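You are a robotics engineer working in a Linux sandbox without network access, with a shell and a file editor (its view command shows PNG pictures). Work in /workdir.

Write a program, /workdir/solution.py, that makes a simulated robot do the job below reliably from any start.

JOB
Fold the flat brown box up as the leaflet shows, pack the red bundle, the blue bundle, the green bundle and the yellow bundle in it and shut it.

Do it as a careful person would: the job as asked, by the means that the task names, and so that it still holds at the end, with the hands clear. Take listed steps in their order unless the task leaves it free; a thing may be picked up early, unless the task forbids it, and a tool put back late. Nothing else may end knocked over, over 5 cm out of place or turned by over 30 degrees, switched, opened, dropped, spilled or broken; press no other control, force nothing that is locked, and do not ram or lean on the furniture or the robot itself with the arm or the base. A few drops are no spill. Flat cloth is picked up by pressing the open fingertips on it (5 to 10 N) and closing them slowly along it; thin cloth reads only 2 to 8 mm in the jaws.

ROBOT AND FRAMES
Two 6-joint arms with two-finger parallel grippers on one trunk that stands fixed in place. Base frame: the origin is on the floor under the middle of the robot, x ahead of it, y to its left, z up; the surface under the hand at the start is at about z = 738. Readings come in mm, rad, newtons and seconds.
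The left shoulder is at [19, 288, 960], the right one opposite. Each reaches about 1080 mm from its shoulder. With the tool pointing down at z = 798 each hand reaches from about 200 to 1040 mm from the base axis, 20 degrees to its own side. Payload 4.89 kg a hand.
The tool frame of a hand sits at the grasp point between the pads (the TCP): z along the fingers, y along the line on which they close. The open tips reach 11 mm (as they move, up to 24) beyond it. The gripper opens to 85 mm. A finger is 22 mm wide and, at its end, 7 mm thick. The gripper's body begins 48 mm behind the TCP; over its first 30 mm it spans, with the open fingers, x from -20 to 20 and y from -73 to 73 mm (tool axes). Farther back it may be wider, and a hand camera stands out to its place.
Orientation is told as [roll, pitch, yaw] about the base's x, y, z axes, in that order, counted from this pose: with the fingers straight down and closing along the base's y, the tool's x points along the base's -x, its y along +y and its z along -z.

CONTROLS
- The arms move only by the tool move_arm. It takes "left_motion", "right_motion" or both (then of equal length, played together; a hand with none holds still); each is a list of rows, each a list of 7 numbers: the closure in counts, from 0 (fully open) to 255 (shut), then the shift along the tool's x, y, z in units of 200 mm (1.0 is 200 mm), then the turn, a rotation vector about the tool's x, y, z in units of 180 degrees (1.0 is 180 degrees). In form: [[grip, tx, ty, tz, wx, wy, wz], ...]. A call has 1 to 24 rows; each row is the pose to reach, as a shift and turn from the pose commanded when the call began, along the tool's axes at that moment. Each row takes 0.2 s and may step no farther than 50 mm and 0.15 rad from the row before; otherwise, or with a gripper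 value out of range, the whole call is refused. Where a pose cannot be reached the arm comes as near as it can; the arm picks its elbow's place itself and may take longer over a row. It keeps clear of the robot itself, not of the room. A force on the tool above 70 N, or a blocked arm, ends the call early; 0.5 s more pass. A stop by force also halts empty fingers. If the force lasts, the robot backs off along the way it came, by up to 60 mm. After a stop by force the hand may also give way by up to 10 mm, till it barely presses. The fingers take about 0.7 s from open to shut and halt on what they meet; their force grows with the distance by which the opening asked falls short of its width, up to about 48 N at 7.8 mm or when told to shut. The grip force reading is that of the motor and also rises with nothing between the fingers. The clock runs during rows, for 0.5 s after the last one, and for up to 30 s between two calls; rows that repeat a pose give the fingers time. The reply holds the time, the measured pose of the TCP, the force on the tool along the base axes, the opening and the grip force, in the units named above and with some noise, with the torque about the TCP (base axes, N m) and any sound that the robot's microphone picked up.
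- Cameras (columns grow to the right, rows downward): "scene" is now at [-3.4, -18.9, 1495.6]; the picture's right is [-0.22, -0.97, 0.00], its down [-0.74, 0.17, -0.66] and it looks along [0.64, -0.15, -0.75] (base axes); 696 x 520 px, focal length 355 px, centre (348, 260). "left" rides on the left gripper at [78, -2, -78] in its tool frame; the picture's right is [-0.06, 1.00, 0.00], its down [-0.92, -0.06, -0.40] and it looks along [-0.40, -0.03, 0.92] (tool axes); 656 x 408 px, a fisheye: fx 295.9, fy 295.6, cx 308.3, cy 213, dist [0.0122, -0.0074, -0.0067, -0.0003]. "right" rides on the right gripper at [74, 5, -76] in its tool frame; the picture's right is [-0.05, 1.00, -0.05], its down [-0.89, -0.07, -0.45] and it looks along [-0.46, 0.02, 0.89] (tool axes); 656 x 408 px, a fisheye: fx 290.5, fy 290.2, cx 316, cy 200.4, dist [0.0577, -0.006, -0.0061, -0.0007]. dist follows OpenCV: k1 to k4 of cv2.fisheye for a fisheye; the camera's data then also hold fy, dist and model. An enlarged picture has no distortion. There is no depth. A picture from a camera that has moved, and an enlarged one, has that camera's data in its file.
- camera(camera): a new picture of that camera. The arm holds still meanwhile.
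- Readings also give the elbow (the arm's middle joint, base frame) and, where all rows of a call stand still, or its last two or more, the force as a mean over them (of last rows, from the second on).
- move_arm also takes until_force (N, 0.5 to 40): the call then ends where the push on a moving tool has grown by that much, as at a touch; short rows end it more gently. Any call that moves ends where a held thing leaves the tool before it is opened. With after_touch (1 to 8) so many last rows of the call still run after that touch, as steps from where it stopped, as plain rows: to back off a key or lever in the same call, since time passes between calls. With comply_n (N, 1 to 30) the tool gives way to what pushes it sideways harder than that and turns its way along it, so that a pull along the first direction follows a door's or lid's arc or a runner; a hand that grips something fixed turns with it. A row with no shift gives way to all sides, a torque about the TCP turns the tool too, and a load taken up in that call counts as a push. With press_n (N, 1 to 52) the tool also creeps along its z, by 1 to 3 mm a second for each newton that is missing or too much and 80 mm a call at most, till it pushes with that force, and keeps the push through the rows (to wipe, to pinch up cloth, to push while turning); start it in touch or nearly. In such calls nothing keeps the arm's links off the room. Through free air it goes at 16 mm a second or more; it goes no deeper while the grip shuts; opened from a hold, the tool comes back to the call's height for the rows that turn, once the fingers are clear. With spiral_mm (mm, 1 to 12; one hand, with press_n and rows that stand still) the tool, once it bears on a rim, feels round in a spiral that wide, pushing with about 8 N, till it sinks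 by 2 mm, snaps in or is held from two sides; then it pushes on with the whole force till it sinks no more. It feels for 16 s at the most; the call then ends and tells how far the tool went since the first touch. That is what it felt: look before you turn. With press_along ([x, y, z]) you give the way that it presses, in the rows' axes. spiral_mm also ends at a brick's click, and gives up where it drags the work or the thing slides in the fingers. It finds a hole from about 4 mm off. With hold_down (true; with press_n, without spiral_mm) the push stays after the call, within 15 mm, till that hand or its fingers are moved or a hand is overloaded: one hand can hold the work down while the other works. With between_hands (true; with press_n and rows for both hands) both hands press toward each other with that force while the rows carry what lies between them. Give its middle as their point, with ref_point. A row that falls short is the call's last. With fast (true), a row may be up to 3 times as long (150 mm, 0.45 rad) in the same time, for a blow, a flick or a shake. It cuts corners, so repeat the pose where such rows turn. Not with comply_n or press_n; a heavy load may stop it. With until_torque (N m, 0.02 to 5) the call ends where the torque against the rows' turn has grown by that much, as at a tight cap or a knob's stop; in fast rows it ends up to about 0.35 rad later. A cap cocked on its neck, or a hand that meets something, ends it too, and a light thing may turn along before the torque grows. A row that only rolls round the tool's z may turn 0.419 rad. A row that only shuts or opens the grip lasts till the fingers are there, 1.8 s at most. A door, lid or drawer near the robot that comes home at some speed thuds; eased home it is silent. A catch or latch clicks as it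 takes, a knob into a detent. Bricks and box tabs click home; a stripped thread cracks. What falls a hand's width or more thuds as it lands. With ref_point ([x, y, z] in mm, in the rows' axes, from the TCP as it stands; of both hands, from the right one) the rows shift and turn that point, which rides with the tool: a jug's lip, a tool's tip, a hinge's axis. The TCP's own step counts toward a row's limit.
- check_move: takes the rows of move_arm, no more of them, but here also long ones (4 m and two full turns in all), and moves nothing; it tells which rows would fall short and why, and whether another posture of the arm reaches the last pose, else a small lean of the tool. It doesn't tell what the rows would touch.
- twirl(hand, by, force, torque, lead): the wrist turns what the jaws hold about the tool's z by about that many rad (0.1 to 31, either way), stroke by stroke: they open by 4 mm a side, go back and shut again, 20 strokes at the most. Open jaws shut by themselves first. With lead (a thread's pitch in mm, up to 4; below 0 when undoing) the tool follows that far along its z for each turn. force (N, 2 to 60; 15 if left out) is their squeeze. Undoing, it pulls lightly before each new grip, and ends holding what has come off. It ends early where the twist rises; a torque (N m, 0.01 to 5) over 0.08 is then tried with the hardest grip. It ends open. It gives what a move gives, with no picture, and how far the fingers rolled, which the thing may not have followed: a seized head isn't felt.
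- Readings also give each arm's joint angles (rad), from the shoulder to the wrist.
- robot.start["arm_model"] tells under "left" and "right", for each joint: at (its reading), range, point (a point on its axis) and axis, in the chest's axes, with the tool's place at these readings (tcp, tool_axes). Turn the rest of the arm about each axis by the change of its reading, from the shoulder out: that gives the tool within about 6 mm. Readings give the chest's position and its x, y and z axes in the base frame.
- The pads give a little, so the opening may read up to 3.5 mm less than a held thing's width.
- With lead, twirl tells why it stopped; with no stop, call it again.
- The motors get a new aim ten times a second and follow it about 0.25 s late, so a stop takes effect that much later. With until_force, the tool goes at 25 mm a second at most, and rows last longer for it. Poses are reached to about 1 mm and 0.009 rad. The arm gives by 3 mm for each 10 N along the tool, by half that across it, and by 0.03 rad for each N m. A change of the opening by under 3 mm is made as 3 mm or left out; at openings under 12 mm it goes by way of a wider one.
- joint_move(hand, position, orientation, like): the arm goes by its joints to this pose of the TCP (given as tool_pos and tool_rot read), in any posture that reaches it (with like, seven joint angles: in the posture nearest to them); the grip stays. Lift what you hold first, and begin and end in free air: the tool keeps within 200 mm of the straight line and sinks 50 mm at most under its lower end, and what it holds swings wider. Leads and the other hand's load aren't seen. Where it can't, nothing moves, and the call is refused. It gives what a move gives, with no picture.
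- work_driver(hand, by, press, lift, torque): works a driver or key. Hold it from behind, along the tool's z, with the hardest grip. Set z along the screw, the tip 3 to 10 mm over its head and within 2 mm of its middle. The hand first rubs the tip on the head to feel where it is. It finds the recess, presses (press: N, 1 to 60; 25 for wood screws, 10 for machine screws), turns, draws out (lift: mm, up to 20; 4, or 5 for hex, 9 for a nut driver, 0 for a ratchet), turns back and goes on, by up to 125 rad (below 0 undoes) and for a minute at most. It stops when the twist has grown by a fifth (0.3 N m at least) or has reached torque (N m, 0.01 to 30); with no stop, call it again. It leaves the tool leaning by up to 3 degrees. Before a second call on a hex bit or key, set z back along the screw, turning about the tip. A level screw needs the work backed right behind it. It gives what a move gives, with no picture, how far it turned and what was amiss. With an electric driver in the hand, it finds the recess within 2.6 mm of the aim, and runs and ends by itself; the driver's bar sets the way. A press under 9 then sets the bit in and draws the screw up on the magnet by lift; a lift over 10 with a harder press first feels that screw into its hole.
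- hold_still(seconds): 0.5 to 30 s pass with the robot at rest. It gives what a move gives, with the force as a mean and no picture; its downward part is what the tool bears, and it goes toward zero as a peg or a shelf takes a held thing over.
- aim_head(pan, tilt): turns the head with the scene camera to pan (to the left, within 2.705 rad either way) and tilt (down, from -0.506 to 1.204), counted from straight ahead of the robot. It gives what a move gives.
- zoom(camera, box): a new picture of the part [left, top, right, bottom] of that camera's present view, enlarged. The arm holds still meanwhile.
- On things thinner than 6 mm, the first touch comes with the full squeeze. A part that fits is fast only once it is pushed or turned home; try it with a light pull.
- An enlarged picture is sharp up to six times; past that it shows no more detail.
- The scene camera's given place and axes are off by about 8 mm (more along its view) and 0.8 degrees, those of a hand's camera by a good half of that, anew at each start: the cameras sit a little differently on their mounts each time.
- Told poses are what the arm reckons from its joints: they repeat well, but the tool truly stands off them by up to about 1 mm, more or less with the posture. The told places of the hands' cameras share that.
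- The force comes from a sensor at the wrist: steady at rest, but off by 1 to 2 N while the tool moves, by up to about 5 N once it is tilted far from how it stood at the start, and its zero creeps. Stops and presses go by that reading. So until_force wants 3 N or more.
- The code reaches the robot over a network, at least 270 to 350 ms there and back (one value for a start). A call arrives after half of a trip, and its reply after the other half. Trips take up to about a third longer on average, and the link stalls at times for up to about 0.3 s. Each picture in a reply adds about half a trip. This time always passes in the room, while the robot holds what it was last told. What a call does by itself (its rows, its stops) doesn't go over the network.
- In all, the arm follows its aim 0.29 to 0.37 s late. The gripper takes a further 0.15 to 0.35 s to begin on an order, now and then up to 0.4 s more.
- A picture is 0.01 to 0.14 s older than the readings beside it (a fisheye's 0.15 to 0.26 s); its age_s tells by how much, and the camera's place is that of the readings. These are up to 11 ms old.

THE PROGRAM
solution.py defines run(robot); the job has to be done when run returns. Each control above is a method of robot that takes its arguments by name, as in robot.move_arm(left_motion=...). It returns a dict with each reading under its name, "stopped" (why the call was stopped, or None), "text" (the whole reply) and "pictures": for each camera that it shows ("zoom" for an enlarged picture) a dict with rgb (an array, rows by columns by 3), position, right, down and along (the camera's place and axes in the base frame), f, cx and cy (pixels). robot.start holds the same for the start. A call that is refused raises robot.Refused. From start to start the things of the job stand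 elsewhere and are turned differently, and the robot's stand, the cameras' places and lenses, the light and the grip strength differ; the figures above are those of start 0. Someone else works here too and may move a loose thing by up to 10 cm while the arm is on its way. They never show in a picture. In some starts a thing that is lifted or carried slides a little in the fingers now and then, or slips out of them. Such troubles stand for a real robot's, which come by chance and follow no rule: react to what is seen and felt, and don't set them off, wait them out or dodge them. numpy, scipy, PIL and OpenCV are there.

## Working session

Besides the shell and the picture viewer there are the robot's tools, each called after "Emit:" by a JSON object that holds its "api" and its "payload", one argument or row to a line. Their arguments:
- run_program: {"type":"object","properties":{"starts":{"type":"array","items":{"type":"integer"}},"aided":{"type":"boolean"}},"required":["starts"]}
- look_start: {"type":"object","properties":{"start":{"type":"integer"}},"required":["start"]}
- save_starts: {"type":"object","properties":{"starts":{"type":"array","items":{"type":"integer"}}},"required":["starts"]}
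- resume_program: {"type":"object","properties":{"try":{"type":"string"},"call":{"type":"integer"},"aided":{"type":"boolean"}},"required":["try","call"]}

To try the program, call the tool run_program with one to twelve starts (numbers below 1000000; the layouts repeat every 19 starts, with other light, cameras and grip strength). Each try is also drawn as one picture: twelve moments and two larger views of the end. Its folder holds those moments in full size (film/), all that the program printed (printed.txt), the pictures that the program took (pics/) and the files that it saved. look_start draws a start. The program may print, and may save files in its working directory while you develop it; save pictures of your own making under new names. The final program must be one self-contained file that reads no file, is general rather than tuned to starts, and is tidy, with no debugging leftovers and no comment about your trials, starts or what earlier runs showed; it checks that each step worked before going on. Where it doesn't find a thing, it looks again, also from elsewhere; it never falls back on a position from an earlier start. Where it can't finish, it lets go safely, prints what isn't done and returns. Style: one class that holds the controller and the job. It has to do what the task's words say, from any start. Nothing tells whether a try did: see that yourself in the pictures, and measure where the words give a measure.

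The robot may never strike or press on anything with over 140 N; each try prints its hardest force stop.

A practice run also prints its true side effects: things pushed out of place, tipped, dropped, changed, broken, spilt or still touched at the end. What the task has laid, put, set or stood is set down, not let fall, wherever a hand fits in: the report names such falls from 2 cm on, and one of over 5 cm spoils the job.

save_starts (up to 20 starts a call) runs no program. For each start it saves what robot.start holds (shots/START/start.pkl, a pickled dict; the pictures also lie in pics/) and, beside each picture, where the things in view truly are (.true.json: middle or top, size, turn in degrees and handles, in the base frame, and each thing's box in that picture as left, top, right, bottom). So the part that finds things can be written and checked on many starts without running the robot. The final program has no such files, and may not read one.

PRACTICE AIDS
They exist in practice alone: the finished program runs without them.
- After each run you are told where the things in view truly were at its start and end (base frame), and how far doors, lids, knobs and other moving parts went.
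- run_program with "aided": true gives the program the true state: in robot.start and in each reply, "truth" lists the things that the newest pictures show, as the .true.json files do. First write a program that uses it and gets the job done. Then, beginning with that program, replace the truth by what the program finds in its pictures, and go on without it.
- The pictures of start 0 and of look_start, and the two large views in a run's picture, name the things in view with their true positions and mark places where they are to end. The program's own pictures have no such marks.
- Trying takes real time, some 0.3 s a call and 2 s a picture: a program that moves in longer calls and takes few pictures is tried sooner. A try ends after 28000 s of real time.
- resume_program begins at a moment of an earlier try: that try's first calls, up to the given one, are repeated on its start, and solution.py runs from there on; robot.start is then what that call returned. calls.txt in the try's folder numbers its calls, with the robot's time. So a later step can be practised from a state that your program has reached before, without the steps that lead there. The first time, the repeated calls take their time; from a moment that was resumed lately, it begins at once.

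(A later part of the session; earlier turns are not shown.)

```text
truly, at the end (base frame, mm): flat brown box middle [455.0, -49.0, 732.0], turned -12.0 degrees; red bundle middle [521.0, -58.0, 747.0], turned 169.0 degrees; flat brown box inside top [455.0, -47.0, 733.0], turned -12.0 degrees; blue bundle middle [488.0, -53.0, 747.0], turned 169.0 degrees; green bundle middle [444.0, -42.0, 747.0], turned -12.0 degrees; yellow bundle middle [398.0, -33.0, 747.0], turned 168.0 degrees; flat brown box wall top middle [439.0, -126.0, 775.0], turned to 88.9 degrees (shut 90.0, open 0.0); new module middle [469.0, 436.0, 745.0], turned -130.0 degrees; flat brown box right front ear middle [507.0, -140.0, 754.0], turned to 89.5 degrees (shut 90.0, open 0.0); flat brown box front wall middle [438.0, -129.0, 753.0], turned to 89.3 degrees (shut 90.0, open 0.0); flat brown box inner wall middle [440.0, -122.0, 754.0], turned to 90.2 degrees (shut 90.0, open 0.0); yellow tray middle [573.0, 435.0, 742.0], turned -87.0 degrees; leaflet middle [765.0, -201.0, 863.0], turned -98.0 degrees
truly, parts that move: flat brown box front wall turns from 90 (shut) to 0 (open) degrees: -0 at the start, -0 to 90.6 on the way, 89.3 at the end; flat brown box wall top turns from 90 (shut) to 0 (open) degrees: -0 at the start, -0 to 98.6 on the way, 88.9 at the end; flat brown box right side turns from 90 (shut) to 0 (open) degrees: 0 at the start, 0 to 145.4 on the way, 89.4 at the end; flat brown box inner wall turns from 90 (shut) to 0 (open) degrees: 0 at the start, 0 to 109 on the way, 90.2 at the end; flat brown box back wall turns from 90 (shut) to 0 (open) degrees: -0 at the start, -0 to 90.6 on the way, 89.3 at the end; flat brown box left side turns from 90 (shut) to 0 (open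) degrees: 0 at the start, -1 to 152.7 on the way, 90.3 at the end; flat brown box right front ear turns from 90 (shut) to 0 (open) degrees: -0 at the start, -26.2 to 154.3 on the way, 89.5 at the end; flat brown box left front ear turns from 90 (shut) to 0 (open) degrees: -0 at the start, -52.7 to 154.6 on the way, 89.6 at the end
The box is folded, packed and shut.

start 117: the program ran to its end; ended at 754 s after 285 calls; force stops 0; side effects: none; picture: runs/068_start117/film.png
truly, at the start (base frame, mm): flat brown box middle [614.0, -146.0, 747.0], turned -26.0 degrees; red bundle middle [651.0, -430.0, 759.0], turned 64.0 degrees; flat brown box inside top [615.0, -145.0, 748.0], turned -26.0 degrees; blue bundle middle [597.0, -596.0, 759.0], turned 118.0 degrees; green bundle middle [459.0, -579.0, 759.0], turned -62.0 degrees; yellow bundle middle [514.0, -368.0, 759.0], turned 22.0 degrees; flat brown box left side middle [508.0, -94.0, 747.0], turned to 0.0 degrees (shut 90.0, open 0.0); flat brown box left front ear middle [462.0, -189.0, 747.0], turned to -0.0 degrees (shut 90.0, open 0.0); flat brown box left back ear middle [553.0, -2.0, 747.0], turned to 0.0 degrees (shut 90.0, open 0.0); flat brown box front wall middle [569.0, -239.0, 747.0], turned to -0.0 degrees (shut 90.0, open 0.0); flat brown box back wall middle [659.0, -53.0, 747.0], turned to -0.0 degrees (shut 90.0, open 0.0); flat brown box wall top middle [558.0, -261.0, 747.0], turned to -0.0 degrees (shut 90.0, open 0.0); flat brown box left lid wing middle [606.0, 85.0, 747.0], turned to 0.0 degrees (shut 90.0, open 0.0); flat brown box inner wall middle [547.0, -283.0, 747.0], turned to 0.0 degrees (shut 90.0, open 0.0); flat brown box lid middle [702.0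, 35.0, 747.0], turned to 0.0 degrees (shut 90.0, open 0.0); flat brown box right side middle [720.0, -198.0, 747.0], turned to 0.0 degrees (shut 90.0, open 0.0)
truly, at the end (base frame, mm): flat brown box middle [556.0, -105.0, 747.0], turned -18.0 degrees; red bundle middle [620.0, -119.0, 762.0], turned -17.0 degrees; flat brown box inside top [556.0, -104.0, 748.0], turned -18.0 degrees; blue bundle middle [589.0, -113.0, 762.0], turned -17.0 degrees; green bundle middle [545.0, -96.0, 762.0], turned 162.0 degrees; yellow bundle middle [500.0, -82.0, 762.0], turned -18.0 degrees; flat brown box wall top middle [532.0, -180.0, 790.0], turned to 86.7 degrees (shut 90.0, open 0.0); flat brown box front wall middle [531.0, -183.0, 768.0], turned to 89.3 degrees (shut 90.0, open 0.0); flat brown box inner wall middle [533.0, -176.0, 769.0], turned to 92.3 degrees (shut 90.0, open 0.0); flat brown box lid flap middle [535.0, -172.0, 766.0], turned to 84.3 degrees (shut 90.0, open 0.0); flat brown box left front ear middle [466.0, -159.0, 768.0], turned to 89.5 degrees (shut 90.0, open 0.0); flat brown box right front ear middle [599.0, -201.0, 768.0], turned to 89.5 degrees (shut 90.0, open 0.0); flat brown box lid middle [558.0, -98.0, 786.0], turned to 95.2 degrees (shut 90.0, open 0.0); new module middle [646.0, 352.0, 760.0], turned -109.0 degrees; flat brown box left lid wing middle [471.0, -73.0, 770.0], turned to 93.8 degrees (shut 90.0, open 0.0); flat brown box left side middle [464.0, -76.0, 768.0], turned to 90.2 degrees (shut 90.0, open 0.0)
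truly, parts that move: flat brown box left side turns from 90 (shut) to 0 (open) degrees: 0 at the start, -0.1 to 152.1 on the way, 90.2 at the end; flat brown box left front ear turns from 90 (shut) to 0 (open) degrees: -0 at the start, -50.5 to 154.1 on the way, 89.5 at the end; flat brown box left back ear turns from 90 (shut) to 0 (open) degrees: 0 at the start, -50.4 to 154 on the way, 89.4 at the end; flat brown box front wall turns from 90 (shut) to 0 (open) degrees: -0 at the start, -0 to 90.7 on the way, 89.3 at the end; flat brown box back wall turns from 90 (shut) to 0 (open) degrees: -0 at the start, -0 to 90.6 on the way, 87.2 at the end; flat brown box wall top turns from 90 (shut) to 0 (open) degrees: -0 at the start, -0 to 98.1 on the way, 86.7 at the end; flat brown box left lid wing turns from 90 (shut) to 0 (open) degrees: 0 at the start, 0 to 160.2 on the way, 93.8 at the end; flat brown box inner wall turns from 90 (shut) to 0 (open) degrees: 0 at the start, -1 to 109.2 on the way, 92.3 at the end
The box is folded, packed and shut.

start 118: the program ran to its end; ended at 749 s after 283 calls; force stops 0; side effects: none; picture: runs/068_start118/film.png
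truly, at the start (base frame, mm): flat brown box middle [671.0, -118.0, 748.0], turned 18.0 degrees; red bundle middle [604.0, -561.0, 760.0], turned -4.0 degrees; flat brown box inside top [671.0, -117.0, 749.0], turned 18.0 degrees; blue bundle middle [557.0, -398.0, 760.0], turned 94.0 degrees; green bundle middle [478.0, -512.0, 760.0], turned 4.0 degrees; yellow bundle middle [718.0, -459.0, 760.0], turned 85.0 degrees; flat brown box left back ear middle [528.0, -56.0, 748.0], turned to 0.0 degrees (shut 90.0, open 0.0); flat brown box left side middle [559.0, -154.0, 748.0], turned to 0.0 degrees (shut 90.0, open 0.0); flat brown box back wall middle [640.0, -20.0, 748.0], turned to -0.0 degrees (shut 90.0, open 0.0); flat brown box left lid wing middle [506.0, 43.0, 748.0], turned to 0.0 degrees (shut 90.0, open 0.0); flat brown box lid middle [610.0, 73.0, 748.0], turned to 0.0 degrees (shut 90.0, open 0.0); flat brown box left front ear middle [591.0, -255.0, 748.0], turned to -0.0 degrees (shut 90.0, open 0.0); flat brown box front wall middle [703.0, -217.0, 748.0], turned to -0.0 degrees (shut 90.0, open 0.0); flat brown box right back ear middle [753.0, 15.0, 748.0], turned to 0.0 degrees (shut 90.0, open 0.0); flat brown box wall top middle [710.0, -241.0, 748.0], turned to -0.0 degrees (shut 90.0, open 0.0); flat brown box right side middle [784.0, -83.0, 748.0], turned to 0.0 degrees (shut 90.0, open 0.0)
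truly, at the end (base frame, mm): flat brown box middle [568.0, -108.0, 748.0], turned -11.0 degrees; red bundle middle [634.0, -116.0, 763.0], turned -11.0 degrees; flat brown box inside top [568.0, -107.0, 749.0], turned -11.0 degrees; blue bundle middle [602.0, -112.0, 763.0], turned -10.0 degrees; green bundle middle [558.0, -102.0, 763.0], turned -11.0 degrees; yellow bundle middle [512.0, -92.0, 763.0], turned -11.0 degrees; flat brown box wall top middle [552.0, -185.0, 791.0], turned to 88.1 degrees (shut 90.0, open 0.0); flat brown box left front ear middle [484.0, -172.0, 770.0], turned to 89.5 degrees (shut 90.0, open 0.0); flat brown box front wall middle [552.0, -189.0, 770.0], turned to 89.3 degrees (shut 90.0, open 0.0); flat brown box inner wall middle [553.0, -182.0, 770.0], turned to 90.9 degrees (shut 90.0, open 0.0); flat brown box right front ear middle [620.0, -199.0, 770.0], turned to 89.5 degrees (shut 90.0, open 0.0); flat brown box lid middle [569.0, -103.0, 788.0], turned to 93.2 degrees (shut 90.0, open 0.0); new module middle [655.0, 385.0, 760.0], turned -98.0 degrees; flat brown box left lid wing middle [479.0, -87.0, 771.0], turned to 93.6 degrees (shut 90.0, open 0.0); flat brown box left side middle [473.0, -89.0, 770.0], turned to 89.4 degrees (shut 90.0, open 0.0); flat brown box right lid wing middle [657.0, -123.0, 771.0], turned to 94.2 degrees (shut 90.0, open 0.0)
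truly, parts that move: flat brown box left back ear turns from 90 (shut) to 0 (open) degrees: 0 at the start, -27.9 to 154.5 on the way, 89.7 at the end; flat brown box left side turns from 90 (shut) to 0 (open) degrees: 0 at the start, -0.7 to 146.6 on the way, 89.4 at the end; flat brown box back wall turns from 90 (shut) to 0 (open) degrees: -0 at the start, -0 to 90.6 on the way, 89.2 at the end; flat brown box left lid wing turns from 90 (shut) to 0 (open) degrees: 0 at the start, 0 to 163.2 on the way, 93.6 at the end; flat brown box lid turns from 90 (shut) to 0 (open) degrees: 0 at the start, -0.7 to 93.2 on the way, 93.2 at the end; flat brown box left front ear turns from 90 (shut) to 0 (open) degrees: -0 at the start, -27.9 to 154.7 on the way, 89.5 at the end; flat brown box front wall turns from 90 (shut) to 0 (open) degrees: -0 at the start, -0 to 90.7 on the way, 89.3 at the end; flat brown box right back ear turns from 90 (shut) to 0 (open) degrees: 0 at the start, -26.5 to 153.6 on the way, 89.5 at the end
The box is folded, packed and shut.

start 119: the program ran to its end; ended at 775 s after 310 calls; force stops 0; side effects: none; picture: runs/068_start119/film.png
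truly, at the start (base frame, mm): flat brown box middle [625.0, 21.0, 732.0], turned 8.0 degrees; red bundle middle [653.0, -383.0, 742.0], turned 166.0 degrees; flat brown box inside top [625.0, 23.0, 733.0], turned 8.0 degrees; blue bundle middle [521.0, -325.0, 742.0], turned 164.0 degrees; green bundle middle [636.0, -217.0, 742.0], turned -110.0 degrees; yellow bundle middle [752.0, -312.0, 742.0], turned -8.0 degrees; flat brown box back wall middle [610.0, 124.0, 732.0], turned to -0.0 degrees (shut 90.0, open 0.0); flat brown box right side middle [742.0, 38.0, 732.0], turned to 0.0 degrees (shut 90.0, open 0.0); flat brown box right back ear middle [727.0, 139.0, 732.0], turned to 0.0 degrees (shut 90.0, open 0.0); flat brown box front wall middle [639.0, -81.0, 732.0], turned to -0.0 degrees (shut 90.0, open 0.0); flat brown box left side middle [508.0, 5.0, 732.0], turned to 0.0 degrees (shut 90.0, open 0.0); flat brown box left back ear middle [494.0, 107.0, 732.0], turned to 0.0 degrees (shut 90.0, open 0.0); flat brown box lid middle [597.0, 221.0, 732.0], turned to 0.0 degrees (shut 90.0, open 0.0); flat brown box wall top middle [643.0, -106.0, 732.0], turned to -0.0 degrees (shut 90.0, open 0.0); flat brown box right front ear middle [756.0, -66.0, 732.0], turned to -0.0 degrees (shut 90.0, open 0.0); flat brown box right lid wing middle [704.0, 239.0, 732.0], turned to 0.0 degrees (shut 90.0, open 0.0)
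truly, at the end (base frame, mm): flat brown box middle [572.0, 55.0, 732.0], turned -4.0 degrees; red bundle middle [634.0, 50.0, 745.0], turned 176.0 degrees; flat brown box inside top [572.0, 57.0, 733.0], turned -4.0 degrees; blue bundle middle [604.0, 54.0, 745.0], turned 175.0 degrees; green bundle middle [560.0, 56.0, 745.0], turned 175.0 degrees; yellow bundle middle [514.0, 62.0, 745.0], turned -5.0 degrees; flat brown box left back ear middle [506.0, 139.0, 753.0], turned to 89.3 degrees (shut 90.0, open 0.0); flat brown box back wall middle [578.0, 138.0, 753.0], turned to 87.2 degrees (shut 90.0, open 0.0)
truly, parts that move: flat brown box back wall turns from 90 (shut) to 0 (open) degrees: -0 at the start, -0 to 90.6 on the way, 87.2 at the end; flat brown box right side turns from 90 (shut) to 0 (open) degrees: 0 at the start, 0 to 145.9 on the way, 89.6 at the end; flat brown box right back ear turns from 90 (shut) to 0 (open) degrees: 0 at the start, -27.5 to 154.2 on the way, 89.4 at the end; flat brown box front wall turns from 90 (shut) to 0 (open) degrees: -0 at the start, -0 to 90.8 on the way, 89.3 at the end; flat brown box left side turns from 90 (shut) to 0 (open) degrees: 0 at the start, -0.9 to 150.7 on the way, 89.8 at the end; flat brown box left back ear turns from 90 (shut) to 0 (open) degrees: 0 at the start, -45.3 to 153.7 on the way, 89.3 at the end; flat brown box lid turns from 90 (shut) to 0 (open) degrees: 0 at the start, -0.7 to 95.2 on the way, 95.2 at the end; flat brown box wall top turns from 90 (shut) to 0 (open) degrees: -0 at the start, -0 to 98.4 on the way, 86.9 at the end
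The box is folded, packed and shut.

start 123: the program ran to its end; ended at 750 s after 290 calls; force stops 0; side effects: none; picture: runs/068_start123/film.png
truly, at the start (base frame, mm): flat brown box middle [584.0, 182.0, 750.0], turned 10.0 degrees; red bundle middle [619.0, -87.0, 761.0], turned 84.0 degrees; flat brown box inside top [584.0, 183.0, 751.0], turned 10.0 degrees; blue bundle middle [808.0, -213.0, 761.0], turned 20.0 degrees; green bundle middle [677.0, -206.0, 761.0], turned -11.0 degrees; yellow bundle middle [587.0, -245.0, 761.0], turned 69.0 degrees; flat brown box back wall middle [566.0, 283.0, 750.0], turned to -0.0 degrees (shut 90.0, open 0.0); flat brown box left side middle [468.0, 160.0, 750.0], turned to 0.0 degrees (shut 90.0, open 0.0); flat brown box left back ear middle [450.0, 261.0, 750.0], turned to 0.0 degrees (shut 90.0, open 0.0); flat brown box front wall middle [603.0, 80.0, 750.0], turned to -0.0 degrees (shut 90.0, open 0.0); flat brown box right side middle [701.0, 203.0, 750.0], turned to 0.0 degrees (shut 90.0, open 0.0); flat brown box right back ear middle [682.0, 304.0, 750.0], turned to 0.0 degrees (shut 90.0, open 0.0); flat brown box wall top middle [607.0, 56.0, 750.0], turned to -0.0 degrees (shut 90.0, open 0.0); flat brown box lid middle [548.0, 380.0, 750.0], turned to 0.0 degrees (shut 90.0, open 0.0); leaflet middle [838.0, 175.0, 881.0], turned -77.0 degrees; flat brown box left front ear middle [487.0, 57.0, 750.0], turned to -0.0 degrees (shut 90.0, open 0.0)
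truly, at the end (base frame, mm): flat brown box middle [562.0, 132.0, 750.0], turned 7.0 degrees; red bundle middle [626.0, 142.0, 764.0], turned 7.0 degrees; flat brown box inside top [562.0, 134.0, 751.0], turned 7.0 degrees; blue bundle middle [593.0, 139.0, 764.0], turned 8.0 degrees; green bundle middle [549.0, 134.0, 764.0], turned 7.0 degrees; yellow bundle middle [503.0, 128.0, 764.0], turned 6.0 degrees; flat brown box left back ear middle [481.0, 202.0, 772.0], turned to 89.7 degrees (shut 90.0, open 0.0); flat brown box back wall middle [552.0, 215.0, 772.0], turned to 87.4 degrees (shut 90.0, open 0.0); flat brown box lid middle [561.0, 139.0, 790.0], turned to 95.1 degrees (shut 90.0, open 0.0); flat brown box right back ear middle [625.0, 219.0, 772.0], turned to 89.9 degrees (shut 90.0, open 0.0); flat brown box left lid wing middle [471.0, 127.0, 773.0], turned to 93.6 degrees (shut 90.0, open 0.0); flat brown box left side middle [466.0, 121.0, 772.0], turned to 89.5 degrees (shut 90.0, open 0.0); flat brown box right lid wing middle [651.0, 148.0, 773.0], turned to 94.1 degrees (shut 90.0, open 0.0)
truly, parts that move: flat brown box back wall turns from 90 (shut) to 0 (open) degrees: -0 at the start, -0.3 to 90.6 on the way, 87.4 at the end; flat brown box left side turns from 90 (shut) to 0 (open) degrees: 0 at the start, -0.7 to 149.2 on the way, 89.5 at the end; flat brown box left back ear turns from 90 (shut) to 0 (open) degrees: 0 at the start, -39.3 to 153.8 on the way, 89.7 at the end; flat brown box front wall turns from 90 (shut) to 0 (open) degrees: -0 at the start, -0 to 90.1 on the way, 89.3 at the end; flat brown box right side turns from 90 (shut) to 0 (open) degrees: 0 at the start, 0 to 145.8 on the way, 89.5 at the end; flat brown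 box right back ear turns from 90 (shut) to 0 (open) degrees: 0 at the start, -27.2 to 153.7 on the way, 89.9 at the end; flat brown box wall top turns from 90 (shut) to 0 (open) degrees: -0 at the start, -0 to 98.3 on the way, 89.6 at the end; flat brown box lid turns from 90 (shut) to 0 (open) degrees: 0 at the start, -1.4 to 95.1 on the way, 95.1 at the end
The box is folded, packed and shut.

start 128: the program ran to its end; ended at 758 s after 283 calls; force stops 0; side effects: none; picture: runs/068_start128/film.png
truly, at the start (base frame, mm): flat brown box middle [554.0, 92.0, 733.0], turned 18.0 degrees; red bundle middle [566.0, -379.0, 744.0], turned -30.0 degrees; flat brown box inside top [553.0, 93.0, 734.0], turned 18.0 degrees; blue bundle middle [508.0, -165.0, 744.0], turned 94.0 degrees; green bundle middle [696.0, -401.0, 744.0], turned 43.0 degrees; yellow bundle middle [473.0, -354.0, 744.0], turned 136.0 degrees; flat brown box front wall middle [586.0, -6.0, 733.0], turned to -0.0 degrees (shut 90.0, open 0.0); flat brown box wall top middle [594.0, -30.0, 733.0], turned to -0.0 degrees (shut 90.0, open 0.0); flat brown box inner wall middle [602.0, -53.0, 733.0], turned to 0.0 degrees (shut 90.0, open 0.0); flat brown box left front ear middle [475.0, -45.0, 733.0], turned to -0.0 degrees (shut 90.0, open 0.0); flat brown box left side middle [442.0, 55.0, 733.0], turned to 0.0 degrees (shut 90.0, open 0.0); flat brown box right front ear middle [699.0, 28.0, 733.0], turned to -0.0 degrees (shut 90.0, open 0.0); flat brown box right side middle [666.0, 129.0, 733.0], turned to 0.0 degrees (shut 90.0, open 0.0); flat brown box back wall middle [522.0, 190.0, 733.0], turned to -0.0 degrees (shut 90.0, open 0.0); flat brown box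 left back ear middle [410.0, 153.0, 733.0], turned to 0.0 degrees (shut 90.0, open 0.0); flat brown box right back ear middle [634.0, 226.0, 733.0], turned to 0.0 degrees (shut 90.0, open 0.0)
truly, at the end (base frame, mm): flat brown box middle [496.0, 97.0, 733.0], turned -6.0 degrees; red bundle middle [563.0, 95.0, 747.0], turned 175.0 degrees; flat brown box inside top [496.0, 98.0, 734.0], turned -6.0 degrees; blue bundle middle [531.0, 97.0, 747.0], turned -5.0 degrees; green bundle middle [487.0, 103.0, 747.0], turned -6.0 degrees; yellow bundle middle [440.0, 108.0, 747.0], turned -6.0 degrees; flat brown box back wall middle [505.0, 179.0, 755.0], turned to 88.2 degrees (shut 90.0, open 0.0); flat brown box left back ear middle [432.0, 182.0, 754.0], turned to 89.5 degrees (shut 90.0, open 0.0); flat brown box right back ear middle [576.0, 167.0, 755.0], turned to 89.4 degrees (shut 90.0, open 0.0); flat brown box lid middle [497.0, 103.0, 773.0], turned to 94.2 degrees (shut 90.0, open 0.0)
truly, parts that move: flat brown box front wall turns from 90 (shut) to 0 (open) degrees: -0 at the start, -0 to 90.7 on the way, 89.3 at the end; flat brown box wall top turns from 90 (shut) to 0 (open) degrees: -0 at the start, -0 to 97.9 on the way, 86.3 at the end; flat brown box inner wall turns from 90 (shut) to 0 (open) degrees: 0 at the start, 0 to 109.3 on the way, 92.8 at the end; flat brown box left front ear turns from 90 (shut) to 0 (open) degrees: -0 at the start, -42.3 to 153.3 on the way, 89.5 at the end; flat brown box left side turns from 90 (shut) to 0 (open) degrees: 0 at the start, -0.1 to 149.9 on the way, 89.7 at the end; flat brown box right front ear turns from 90 (shut) to 0 (open) degrees: -0 at the start, -25 to 154.3 on the way, 89.5 at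 the end; flat brown box right side turns from 90 (shut) to 0 (open) degrees: 0 at the start, 0 to 145 on the way, 89.5 at the end; flat brown box back wall turns from 90 (shut) to 0 (open) degrees: -0 at the start, -0 to 90.6 on the way, 88.2 at the end
The box is folded, packed and shut.
```

```bash
cd /workdir && cmp solution.py tmp/final_068.py && echo same && wc -l solution.py && ls runs | tail -15 && ls runs/068_start114 runs/068_start114/film && cat runs/068_start119/printed.txt | tail -20
```

```text
same
965 solution.py
066_start100
066_start105
067_start105
068_start110
068_start111
068_start112
068_start113
068_start114
068_start115
068_start116
068_start117
068_start118
068_start119
068_start123
068_start128
runs/068_start114:
calls.txt
film
film.png
pics
printed.txt
solution.py

runs/068_start114/film:
00_0s.png
01_25s.png
02_71s.png
03_94s.png
04_124s.png
05_186s.png
06_235s.png
07_333s.png
08_420s.png
09_522s.png
10_719s.png
11_779s.png
The box is folded, packed and shut.
```

```bash
cd /workdir && for s in 110 111 112 113 114 115 116 117 118 119 123 128; do echo "== $s: $(wc -l < runs/068_start$s/calls.txt) calls; $(tail -3 runs/068_start$s/printed.txt | tr '\n' '|')"; done; head -5 runs/068_start119/calls.txt
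```

```text
== 110: 288 calls; The box is folded, packed and shut.|
== 111: 293 calls; The box is folded, packed and shut.|
== 112: 283 calls; The box is folded, packed and shut.|
== 113: 292 calls; The box is folded, packed and shut.|
== 114: 292 calls; The box is folded, packed and shut.|
== 115: 285 calls; The box is folded, packed and shut.|
== 116: 285 calls; The box is folded, packed and shut.|
== 117: 285 calls; The box is folded, packed and shut.|
== 118: 283 calls; The box is folded, packed and shut.|
== 119: 310 calls; The box is folded, packed and shut.|
== 123: 290 calls; The box is folded, packed and shut.|
== 128: 283 calls; The box is folded, packed and shut.|
1 3.0 s move_arm
2 4.5 s aim_head
3 4.8 s camera
4 9.0 s zoom
5 11.7 s move_arm
```

View /workdir/runs/068_start114/film.png

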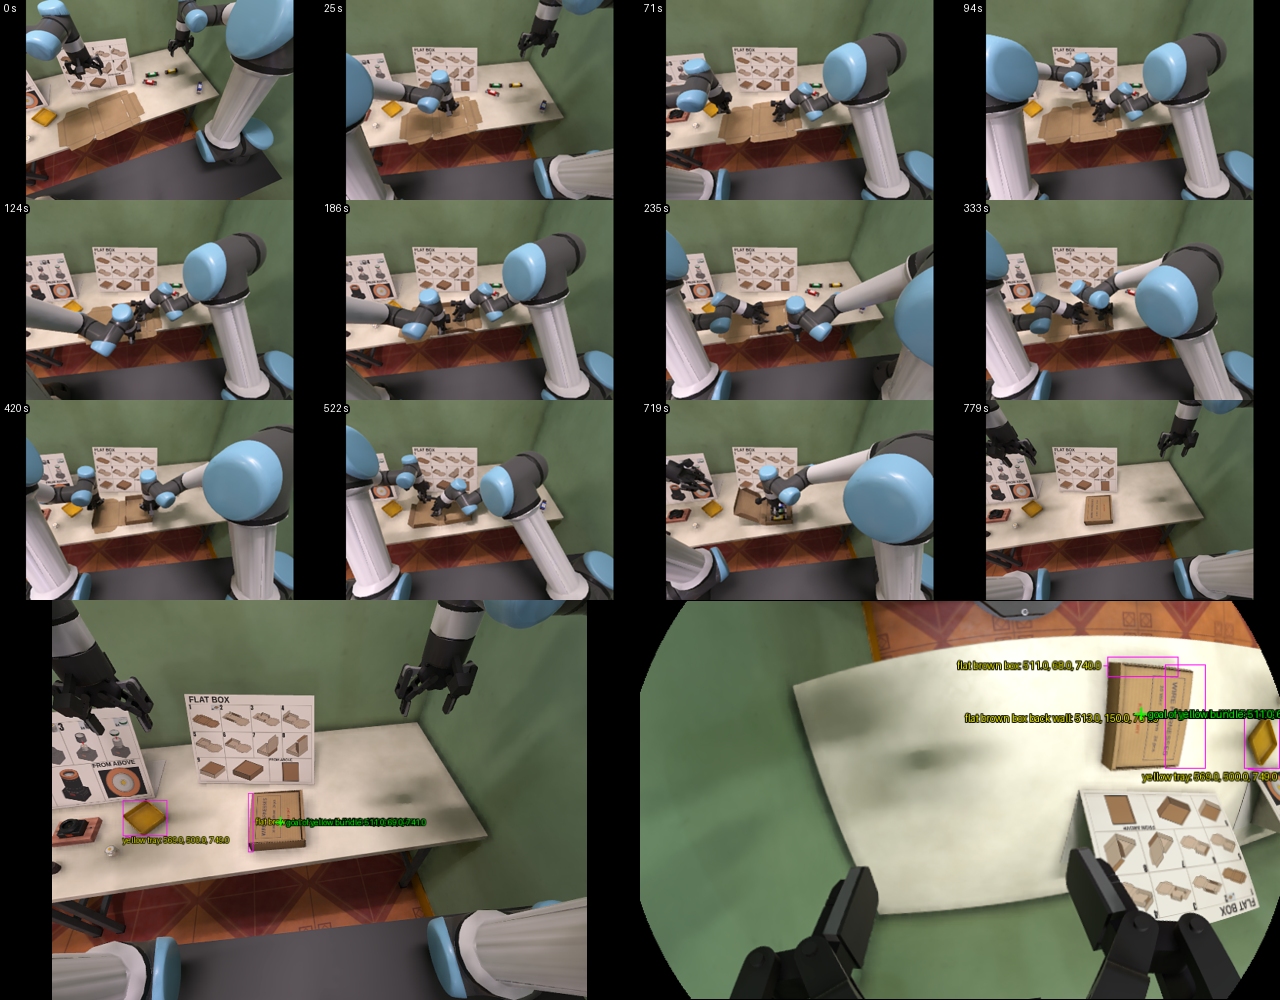

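View /workdir/runs/068_start116/film.png

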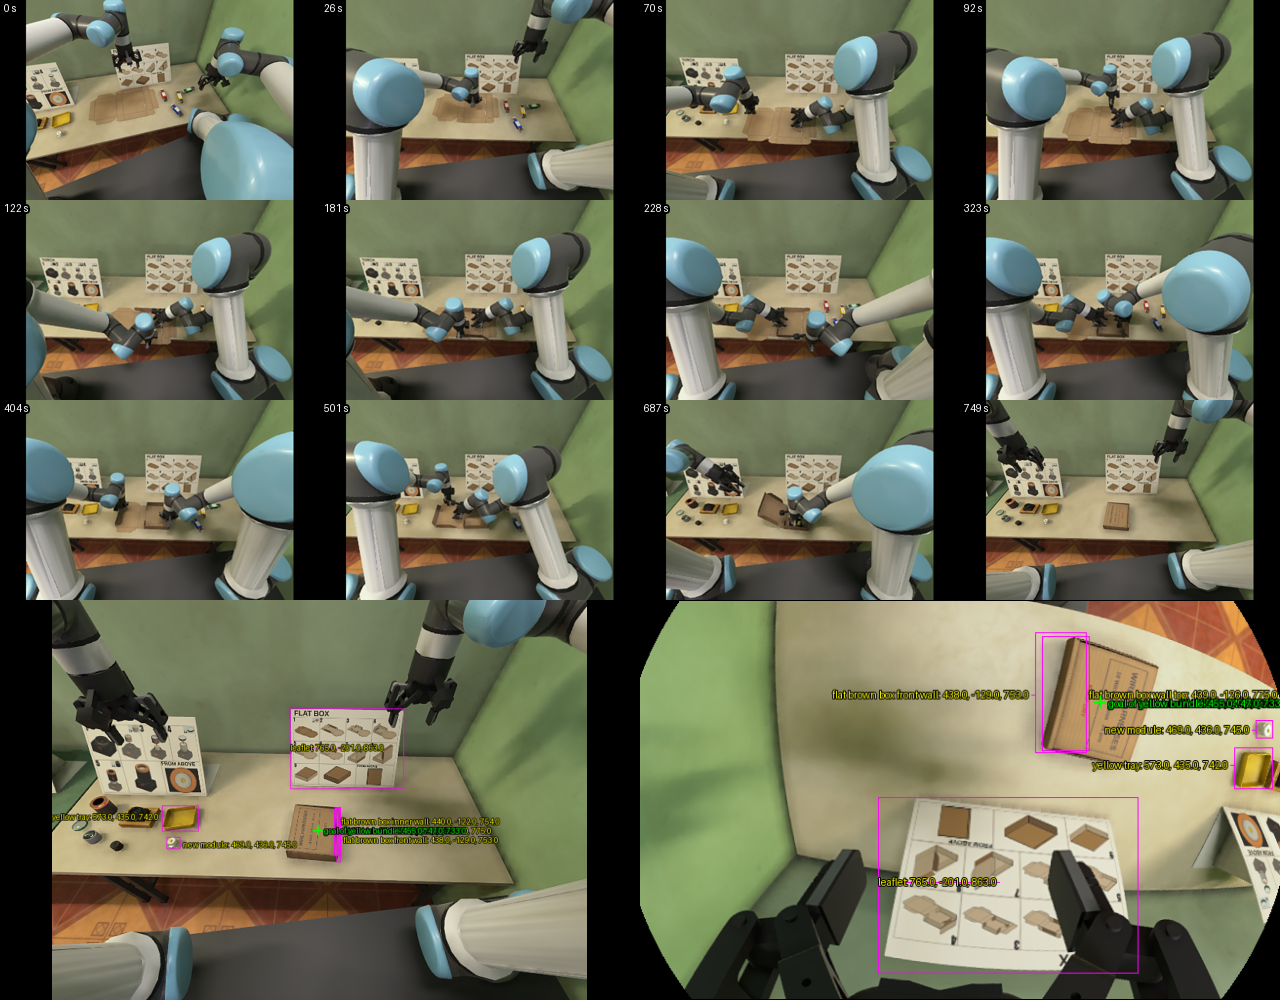

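```bash
cd /workdir && for s in 118 119; do echo "== $s"; awk '{n=$4; if(n==p){c++} else {if(p!="")printf "%s%s ", p, (c>1?"x"c:""); p=n; c=1; if(n!="move_arm") printf "[%s]", $1}} END{print p}' runs/068_start$s/calls.txt | sed 's/move_arm/m/g' | fold -w 200; done
```

```text
== 118
m [2]aim_head [3]camera [4]zoom mx2 [7]camera m [9]camera m [11]camera mx5 [17]camera m [19]camera m [21]camera mx6 [28]camera mx5 [34]camera mx4 [39]hold_still mx2 [42]camera mx3 [46]hold_still mx2 [
49]camera mx6 [56]hold_still mx2 [59]camera mx3 [63]hold_still mx2 [66]camera mx3 [70]hold_still mx4 [75]hold_still mx9 [85]camerax2 mx3 [90]hold_still mx6 [97]hold_still mx4 [102]camera mx4 [107]hold
_still mx2 [110]camera mx2 [113]hold_still mx3 [117]hold_still mx25 [143]hold_still mx8 [152]camera mx5 [158]hold_still mx2 [161]camera mx3 [165]hold_still mx2 [168]camera mx4 [173]hold_still mx2 [176
]camera mx3 [180]hold_still mx12 [193]hold_still mx5 [199]camera m [201]camera m [203]camera mx5 [209]camera mx6 [216]camera m [218]camera m [220]camera mx5 [226]camera mx6 [233]camera m [235]camera m
 [237]camera mx5 [243]camera mx6 [250]camera m [252]camera m [254]camera mx5 [260]camera mx6 [267]camera mx10 [278]hold_still mx2 [281]hold_still [282]camera m
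== 119
m [2]aim_head [3]camera [4]zoom mx2 [7]camera m [9]camera m [11]camera mx5 [17]camera m [19]camera m [21]camera mx5 [27]camera mx5 [33]camera mx5 [39]hold_still mx2 [42]camera mx3 [46]hold_still mx2 [
49]camera mx6 [56]hold_still mx2 [59]camera mx3 [63]hold_still mx2 [66]camera mx3 [70]hold_still mx4 [75]hold_still mx9 [85]camerax2 mx3 [90]hold_still mx6 [97]hold_still mx4 [102]camera mx6 [109]hold
_still mx2 [112]camera mx2 [115]hold_still mx3 [119]hold_still mx25 [145]hold_still mx8 [154]camera mx4 [159]hold_still mx2 [162]camera mx3 [166]hold_still mx2 [169]camera mx4 [174]hold_still mx2 [177
]camera mx3 [181]hold_still mx12 [194]hold_still mx5 [200]camera m [202]camera m [204]camera mx5 [210]camera mx6 [217]camera m [219]camera m [221]camera mx5 [227]camera mx6 [234]camera m [236]camera m
 [238]camera mx7 [246]camera m [248]camera mx5 [254]camera mx6 [261]camera m [263]camera m [265]camera mx6 [272]camera mx4 [277]camera m [279]camera m [281]camera mx5 [287]camera mx6 [294]camera mx10 
[305]hold_still mx2 [308]hold_still [309]camera m
```

```bash
cd /workdir && grep -n "def " solution.py | tail -40; ls runs/068_start119/pics | grep png | tail -24; sed -n 232,296p runs/068_start119/calls.txt | tr '\n' ';'
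```

```text
595:    def fold_ear(self, hand, side, end):
597:        def at(x, y, z=22, width=42):
615:    def set_upright(self, side):
617:        def at(x, z):
623:    def fold_ears(self):
638:    def on_inner(angle, bend, radius, kink=24, face=CARD / 2):
643:    def outer_finger(self, point, lean, width=34):
646:    def raise_front(self):
664:    def crease_wall_top(self):
666:        def at(angle, bend, width=0, radius=4, push=0):
676:    def roll_inner_wall(self):
678:        def inner_finger(point, lean):
681:        def astride(height, width):
684:        def on_wall(height, width=0):
712:    def fold_front(self):
721:    def fold_back(self):
725:        def tipped(point, tilt):
728:        def at_wall(tilt, width=0, height=22):
731:        def at_flap(tilt, back, slope, width=0, radius=11):
756:    def fold_wings(self):
764:    def raise_lid(self):
768:        def at(angle, width, above=0):
787:    def over_bundle(self, colour, height, width=44):
795:    def sight_bundle(self, colour):
804:    def seek_bundle(self, colour):
811:    def pick(self, colour):
832:    def has_bundle(self):
835:    def put(self, x, final_x):
843:        def at(*point):
862:    def find_tray(self):
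872:    def is_packed(self, colour):
880:    def pack(self):
894:    def shut_lid(self):
896:        def on_lid(back, lid, radius=100, gap=13):
900:        def horn(lean, height=37, y=-79):
918:    def is_shut(self):
928:    def shut(self):
937:    def let_go(self):
948:    def run(self):
964:def run(robot):
242_right.png
244_right.png
246_right.png
253_right.png
260_right.png
262_right.png
264_right.png
271_right.png
278_right.png
280_right.png
282_right.png
291_right.png
293_right.png
299_right.png
307_right.png
309_right.png
311_right.png
318_right.png
323_right.png
325_right.png
328_right.png
334_right.png
341_right.png
357_left.png
232 612.0 s move_arm;233 614.0 s move_arm;234 614.4 s camera;235 618.0 s move_arm;236 618.4 s camera;237 620.6 s move_arm;238 621.0 s camera;239 622.8 s move_arm;240 625.7 s move_arm;241 627.5 s move_arm;242 629.0 s move_arm;243 630.4 s move_arm;244 632.0 s move_arm;245 633.3 s move_arm;246 633.6 s camera;247 635.9 s move_arm;248 636.2 s camera;249 638.1 s move_arm;250 641.0 s move_arm;251 642.7 s move_arm;252 644.1 s move_arm;253 647.9 s move_arm;254 648.2 s camera;255 650.3 s move_arm;256 654.2 s move_arm;257 656.1 s move_arm;258 658.3 s move_arm;259 659.9 s move_arm;260 661.9 s move_arm;261 662.2 s camera;262 665.9 s move_arm;263 666.2 s camera;264 668.1 s move_arm;265 668.5 s camera;266 670.1 s move_arm;267 673.0 s move_arm;268 674.8 s move_arm;269 676.1 s move_arm;270 679.2 s move_arm;271 680.7 s move_arm;272 681.0 s camera;273 683.2 s move_arm;274 685.4 s move_arm;275 686.9 s move_arm;276 689.1 s move_arm;277 689.4 s camera;278 692.2 s move_arm;279 692.5 s camera;280 694.7 s move_arm;281 695.0 s camera;282 696.6 s move_arm;283 699.6 s move_arm;284 701.3 s move_arm;285 702.7 s move_arm;286 705.2 s move_arm;287 705.6 s camera;288 707.7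 s move_arm;289 711.3 s move_arm;290 712.7 s move_arm;291 714.6 s move_arm;292 716.2 s move_arm;293 718.4 s move_arm;294 718.7 s camera;295 724.6 s move_arm;296 727.0 s move_arm;
```

```bash
cd /workdir && sed -n '/def pack/,$p' solution.py | head -150; echo ......; sed -n '/def pick/,/def pack/p' solution.py | head -120
```

```text
    def pack(self):
        self.find_tray()
        for colour, place in PLACES.items():
            for _ in range(6):
                if self.pick(colour):
                    del self.bundles[colour]
                    self.put(*place)
                    if self.is_packed(colour):
                        break
            else:
                raise self.Failed(f"the {colour} bundle is not in the box")

    # ------------------------------------------------------------------ shutting

    def shut_lid(self):
        """The left hand swings the lid down while the right, planted on the front wall, shoehorns the flap in."""
        def on_lid(back, lid, radius=100, gap=13):
            hinge = vec(0, HALF_DEPTH, CARD / 2) + turn(X, back) @ (WALL * Y)
            return self.aim(hinge + turn(X, back + lid) @ vec(0, radius, -gap), 90, 40, -55, offset=11 * Z)

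        def horn(lean, height=37, y=-79):
            return self.aim((0, y, height), 0, 0, lean, offset=-PAD * Y)

        self.travel(left=[on_lid(33, 0, 200), on_lid(24, 0, 168)],
                    right=[self.aim((0, -80, 120), 0), horn(58, 90), horn(58, 54)])
        self.go("right", [horn(58)] * 2, 3)
        self.travel(left=[on_lid(26, 0, 122)])
        self.go("left", [on_lid(back, 0, 140 - back * 4 / 9) for back in range(40, 91, 10)]
                + [on_lid(90, lid) for lid in range(12, 63, 10)], 25)
        self.go("right", [horn(lean) for lean in range(52, 15, -4)])
        self.move({"left": [on_lid(90, lid) for lid in (64, 66, 68)], "right": [horn(16), horn(17), horn(19)]})
        self.move({"left": [on_lid(90, lid) for lid in (70, 72, 74)], "right": [horn(22), horn(25), horn(28)]})
        self.move({"left": [on_lid(90, lid) for lid in (76, 78, 80)], "right": [horn(31), horn(35), horn(40)]})
        self.go("right", [horn(58)])
        self.go("left", [on_lid(90, 88)] + [on_lid(90, 90, gap=8)] * 2, 4)
        self.wait(10)
        self.travel(right=[horn(58, 56), horn(50, 110, -130)], left=[on_lid(90, 90, gap=70)])

    def is_shut(self):
        """Looks along the lid from behind: nothing may stand up above the front wall."""
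        self.travel(left=[self.aim((0, 130, 110), 90, JAW_SPAN, -60), self.aim((0, 130, 60), 90, JAW_SPAN, -62)],
                    right=[self.aim((0, -200, 200), 0)])
        self.wait(8)
        shot = self.picture("left")
        lid, above = (np.median(self.sample(shot["warmth"], self.project(shot, self.world(self.grid(spot, 60, 2, 2)))))
                      for spot in (vec(0, -20, 46), vec(0, -71, 57)))
        return lid - above > 0.15

    def shut(self):
        for _ in range(2):
            self.shut_lid()
            if self.is_shut():
                return
        raise self.Failed("the lid does not stay shut")

    # ------------------------------------------------------------------ the job

    def let_go(self):
        """Opens the hands where they are and takes them up."""
        for hand in HANDS:
            self.take_pose(hand)
            width = min(self.width(hand) + 12, JAW_SPAN)
            rise = max(180 - self.tips(hand)[2], 0)
            try:
                self.go(hand, [self.shifted(hand, 0 * Z, width)] * 4 + [self.shifted(hand, rise * Z, width)], 15)
            except (self.Failed, self.robot.Refused) as trouble:
                print(f"The {hand} hand is not clear: {trouble}")

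    def run(self):
        steps = [("laying the box ready", self.lay_ready), ("the side walls", self.fold_sides),
                 ("the ears", self.fold_ears), ("the front wall", self.fold_front),
                 ("the back wall and the flap", self.fold_back), ("the wings", self.fold_wings),
                 ("raising the lid", self.raise_lid), ("packing", self.pack), ("shutting the lid", self.shut),
                 ("taking the hands clear", self.park)]
        for number, (_, step) in enumerate(steps):
            try:
                step()
            except (self.Failed, self.robot.Refused) as trouble:
                self.let_go()
                print(f"Stopped: {trouble}. Not done: {', '.join(name for name, _ in steps[number:])}.")
                return
        print("The box is folded, packed and shut.")


def run(robot):
    BoxPacker(robot).run()
......
    def pick(self, colour):
        """Returns whether the bundle is in the hand."""
        if colour not in self.bundles:
            self.seek_bundle(colour)
        for height in (120, 60, 60, 60):
            self.travel(right=[self.over_bundle(colour, height)])
            miss = self.sight_bundle(colour)
            if miss is None:
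                self.seek_bundle(colour)
                return False
            if height < 100 and miss < 6:
                break
        self.go("right", [self.over_bundle(colour, 50)])
        self.go("right", [self.over_bundle(colour, 6)] * 2, 10, until_force=6)
        self.go("right", [self.shifted("right", 2.5 * Z, 16)] * 4)
        self.lift("right", 36)
        if self.has_bundle():
            return True
        self.travel(right=[self.shifted("right", 80 * Z, 44)])
        return False

    def has_bundle(self):
        return self.width("right") > 19

    def put(self, x, final_x):
        """Carries the bundle low over the table, lifts it over the front wall and sets it down in the box.

        If it catches on something above the box's floor, it is set back where it came from.
        """
        axes = self.axes.T @ self.goal["right"][1]
        lean = np.degrees(np.arcsin(axes[2, 0]))

        def at(*point):
            return self.aim(point, -90, BUNDLE, lean, squeeze=10)

        start, source = self.tips("right"), self.goal["right"]
        edge = (x, -165) if start[1] < -165 else start[:2]
        way = [at(*edge, start[2]), at(*edge, 75), at(x, -120, 75)]
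        self.travel(right=way)
        self.track(("tray",), ["right"])
        self.go("right", [at(x, 4, 75), at(x, 4, 66)])
        if self.has_bundle():
            self.go("right", [at(x, 4, 5)] * 2, 10, until_force=7)
            if self.tips("right")[2] < BUNDLE:
                self.go("right", [self.shifted("right", vec(final_x - x, 0, 1))] * 2, 6)
            else:
                self.travel(right=[at(x, 4, 75), *way[::-1], source])
                self.go("right", [self.shifted("right", -40 * Z)] * 2, 10, until_force=5)
        self.go("right", [self.shifted("right", 0 * Z, self.width("right") + 7)] * 4)
        self.lift("right", 60)

    def find_tray(self):
        """Finds the open box in a picture from above, and returns the picture."""
        for _ in range(3):
            self.travel(right=[self.aim((0, 0, 110), -90, JAW_SPAN)])
            shot = self.picture("right")
            if self.fit_box([shot], ("tray",), (14, 7, 3))[0] > 45:
                return shot
            self.search_box(shot, ("tray",), (110, 110), 21, 5)
        raise self.Failed("the open box is not to be seen")

    def is_packed(self, colour):
        found = self.find_bundles(self.find_tray())
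        if colour not in found:
            return False
        middle, heading = self.bundles[colour] = found[colour]
        x, y, _ = self.local(middle)
        return abs(x - PLACES[colour][1]) < 8 and -14 < y < 24 and abs(cos(heading - self.yaw)) < 0.25

    def pack(self):
```

```bash
cd /workdir && python3 - <<'E'
from PIL import Image, ImageDraw
names="280 282 291 293 299 307 309 311 318 323 325 328 334 341".split()
ims=[(n,Image.open(f"runs/068_start119/pics/{n}_right.png").convert("RGB")) for n in names]
ims.append(("357 left",Image.open("runs/068_start119/pics/357_left.png").convert("RGB")))
W,H=492,306
S=Image.new("RGB",(W*4,H*4))
for i,(n,im) in enumerate(ims):
    im=im.resize((W,H)); d=ImageDraw.Draw(im); d.rectangle((0,0,60,14),fill="black"); d.text((2,2),n,fill="white")
    S.paste(im,((i%4)*W,(i//4)*H))
S.save("tmp/s119_pack.png")
import glob
starts=[110,111,112,113,114,115,116,117,118,119,123,128]
S=Image.new("RGB",(W*4,H*3))
for i,s in enumerate(starts):
    f=sorted(glob.glob(f"runs/068_start{s}/pics/*_left.png"))[-1]
    im=Image.open(f).convert("RGB").resize((W,H)); d=ImageDraw.Draw(im); d.rectangle((0,0,40,14),fill="black"); d.text((2,2),str(s),fill="white")
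    S.paste(im,((i%4)*W,(i//4)*H))
S.save("tmp/ends_068.png")
E
for s in 110 111 112 113 114 115 116 117 118 119 123 128; do echo -n "$s: "; awk '{a[NR]=$4} END{last=0; for(i=NR-8;i>0;i--) if(a[i]=="hold_still"){last=i;break}; c=0; for(i=last;i<=NR;i++) if(a[i]=="camera")c++; print c, "pictures from packing on"}' runs/068_start$s/calls.txt; done
```

```text
110: 18 pictures from packing on
111: 18 pictures from packing on
112: 18 pictures from packing on
113: 18 pictures from packing on
114: 18 pictures from packing on
115: 18 pictures from packing on
116: 18 pictures from packing on
117: 18 pictures from packing on
118: 18 pictures from packing on
119: 24 pictures from packing on
123: 18 pictures from packing on
128: 18 pictures from packing on
```

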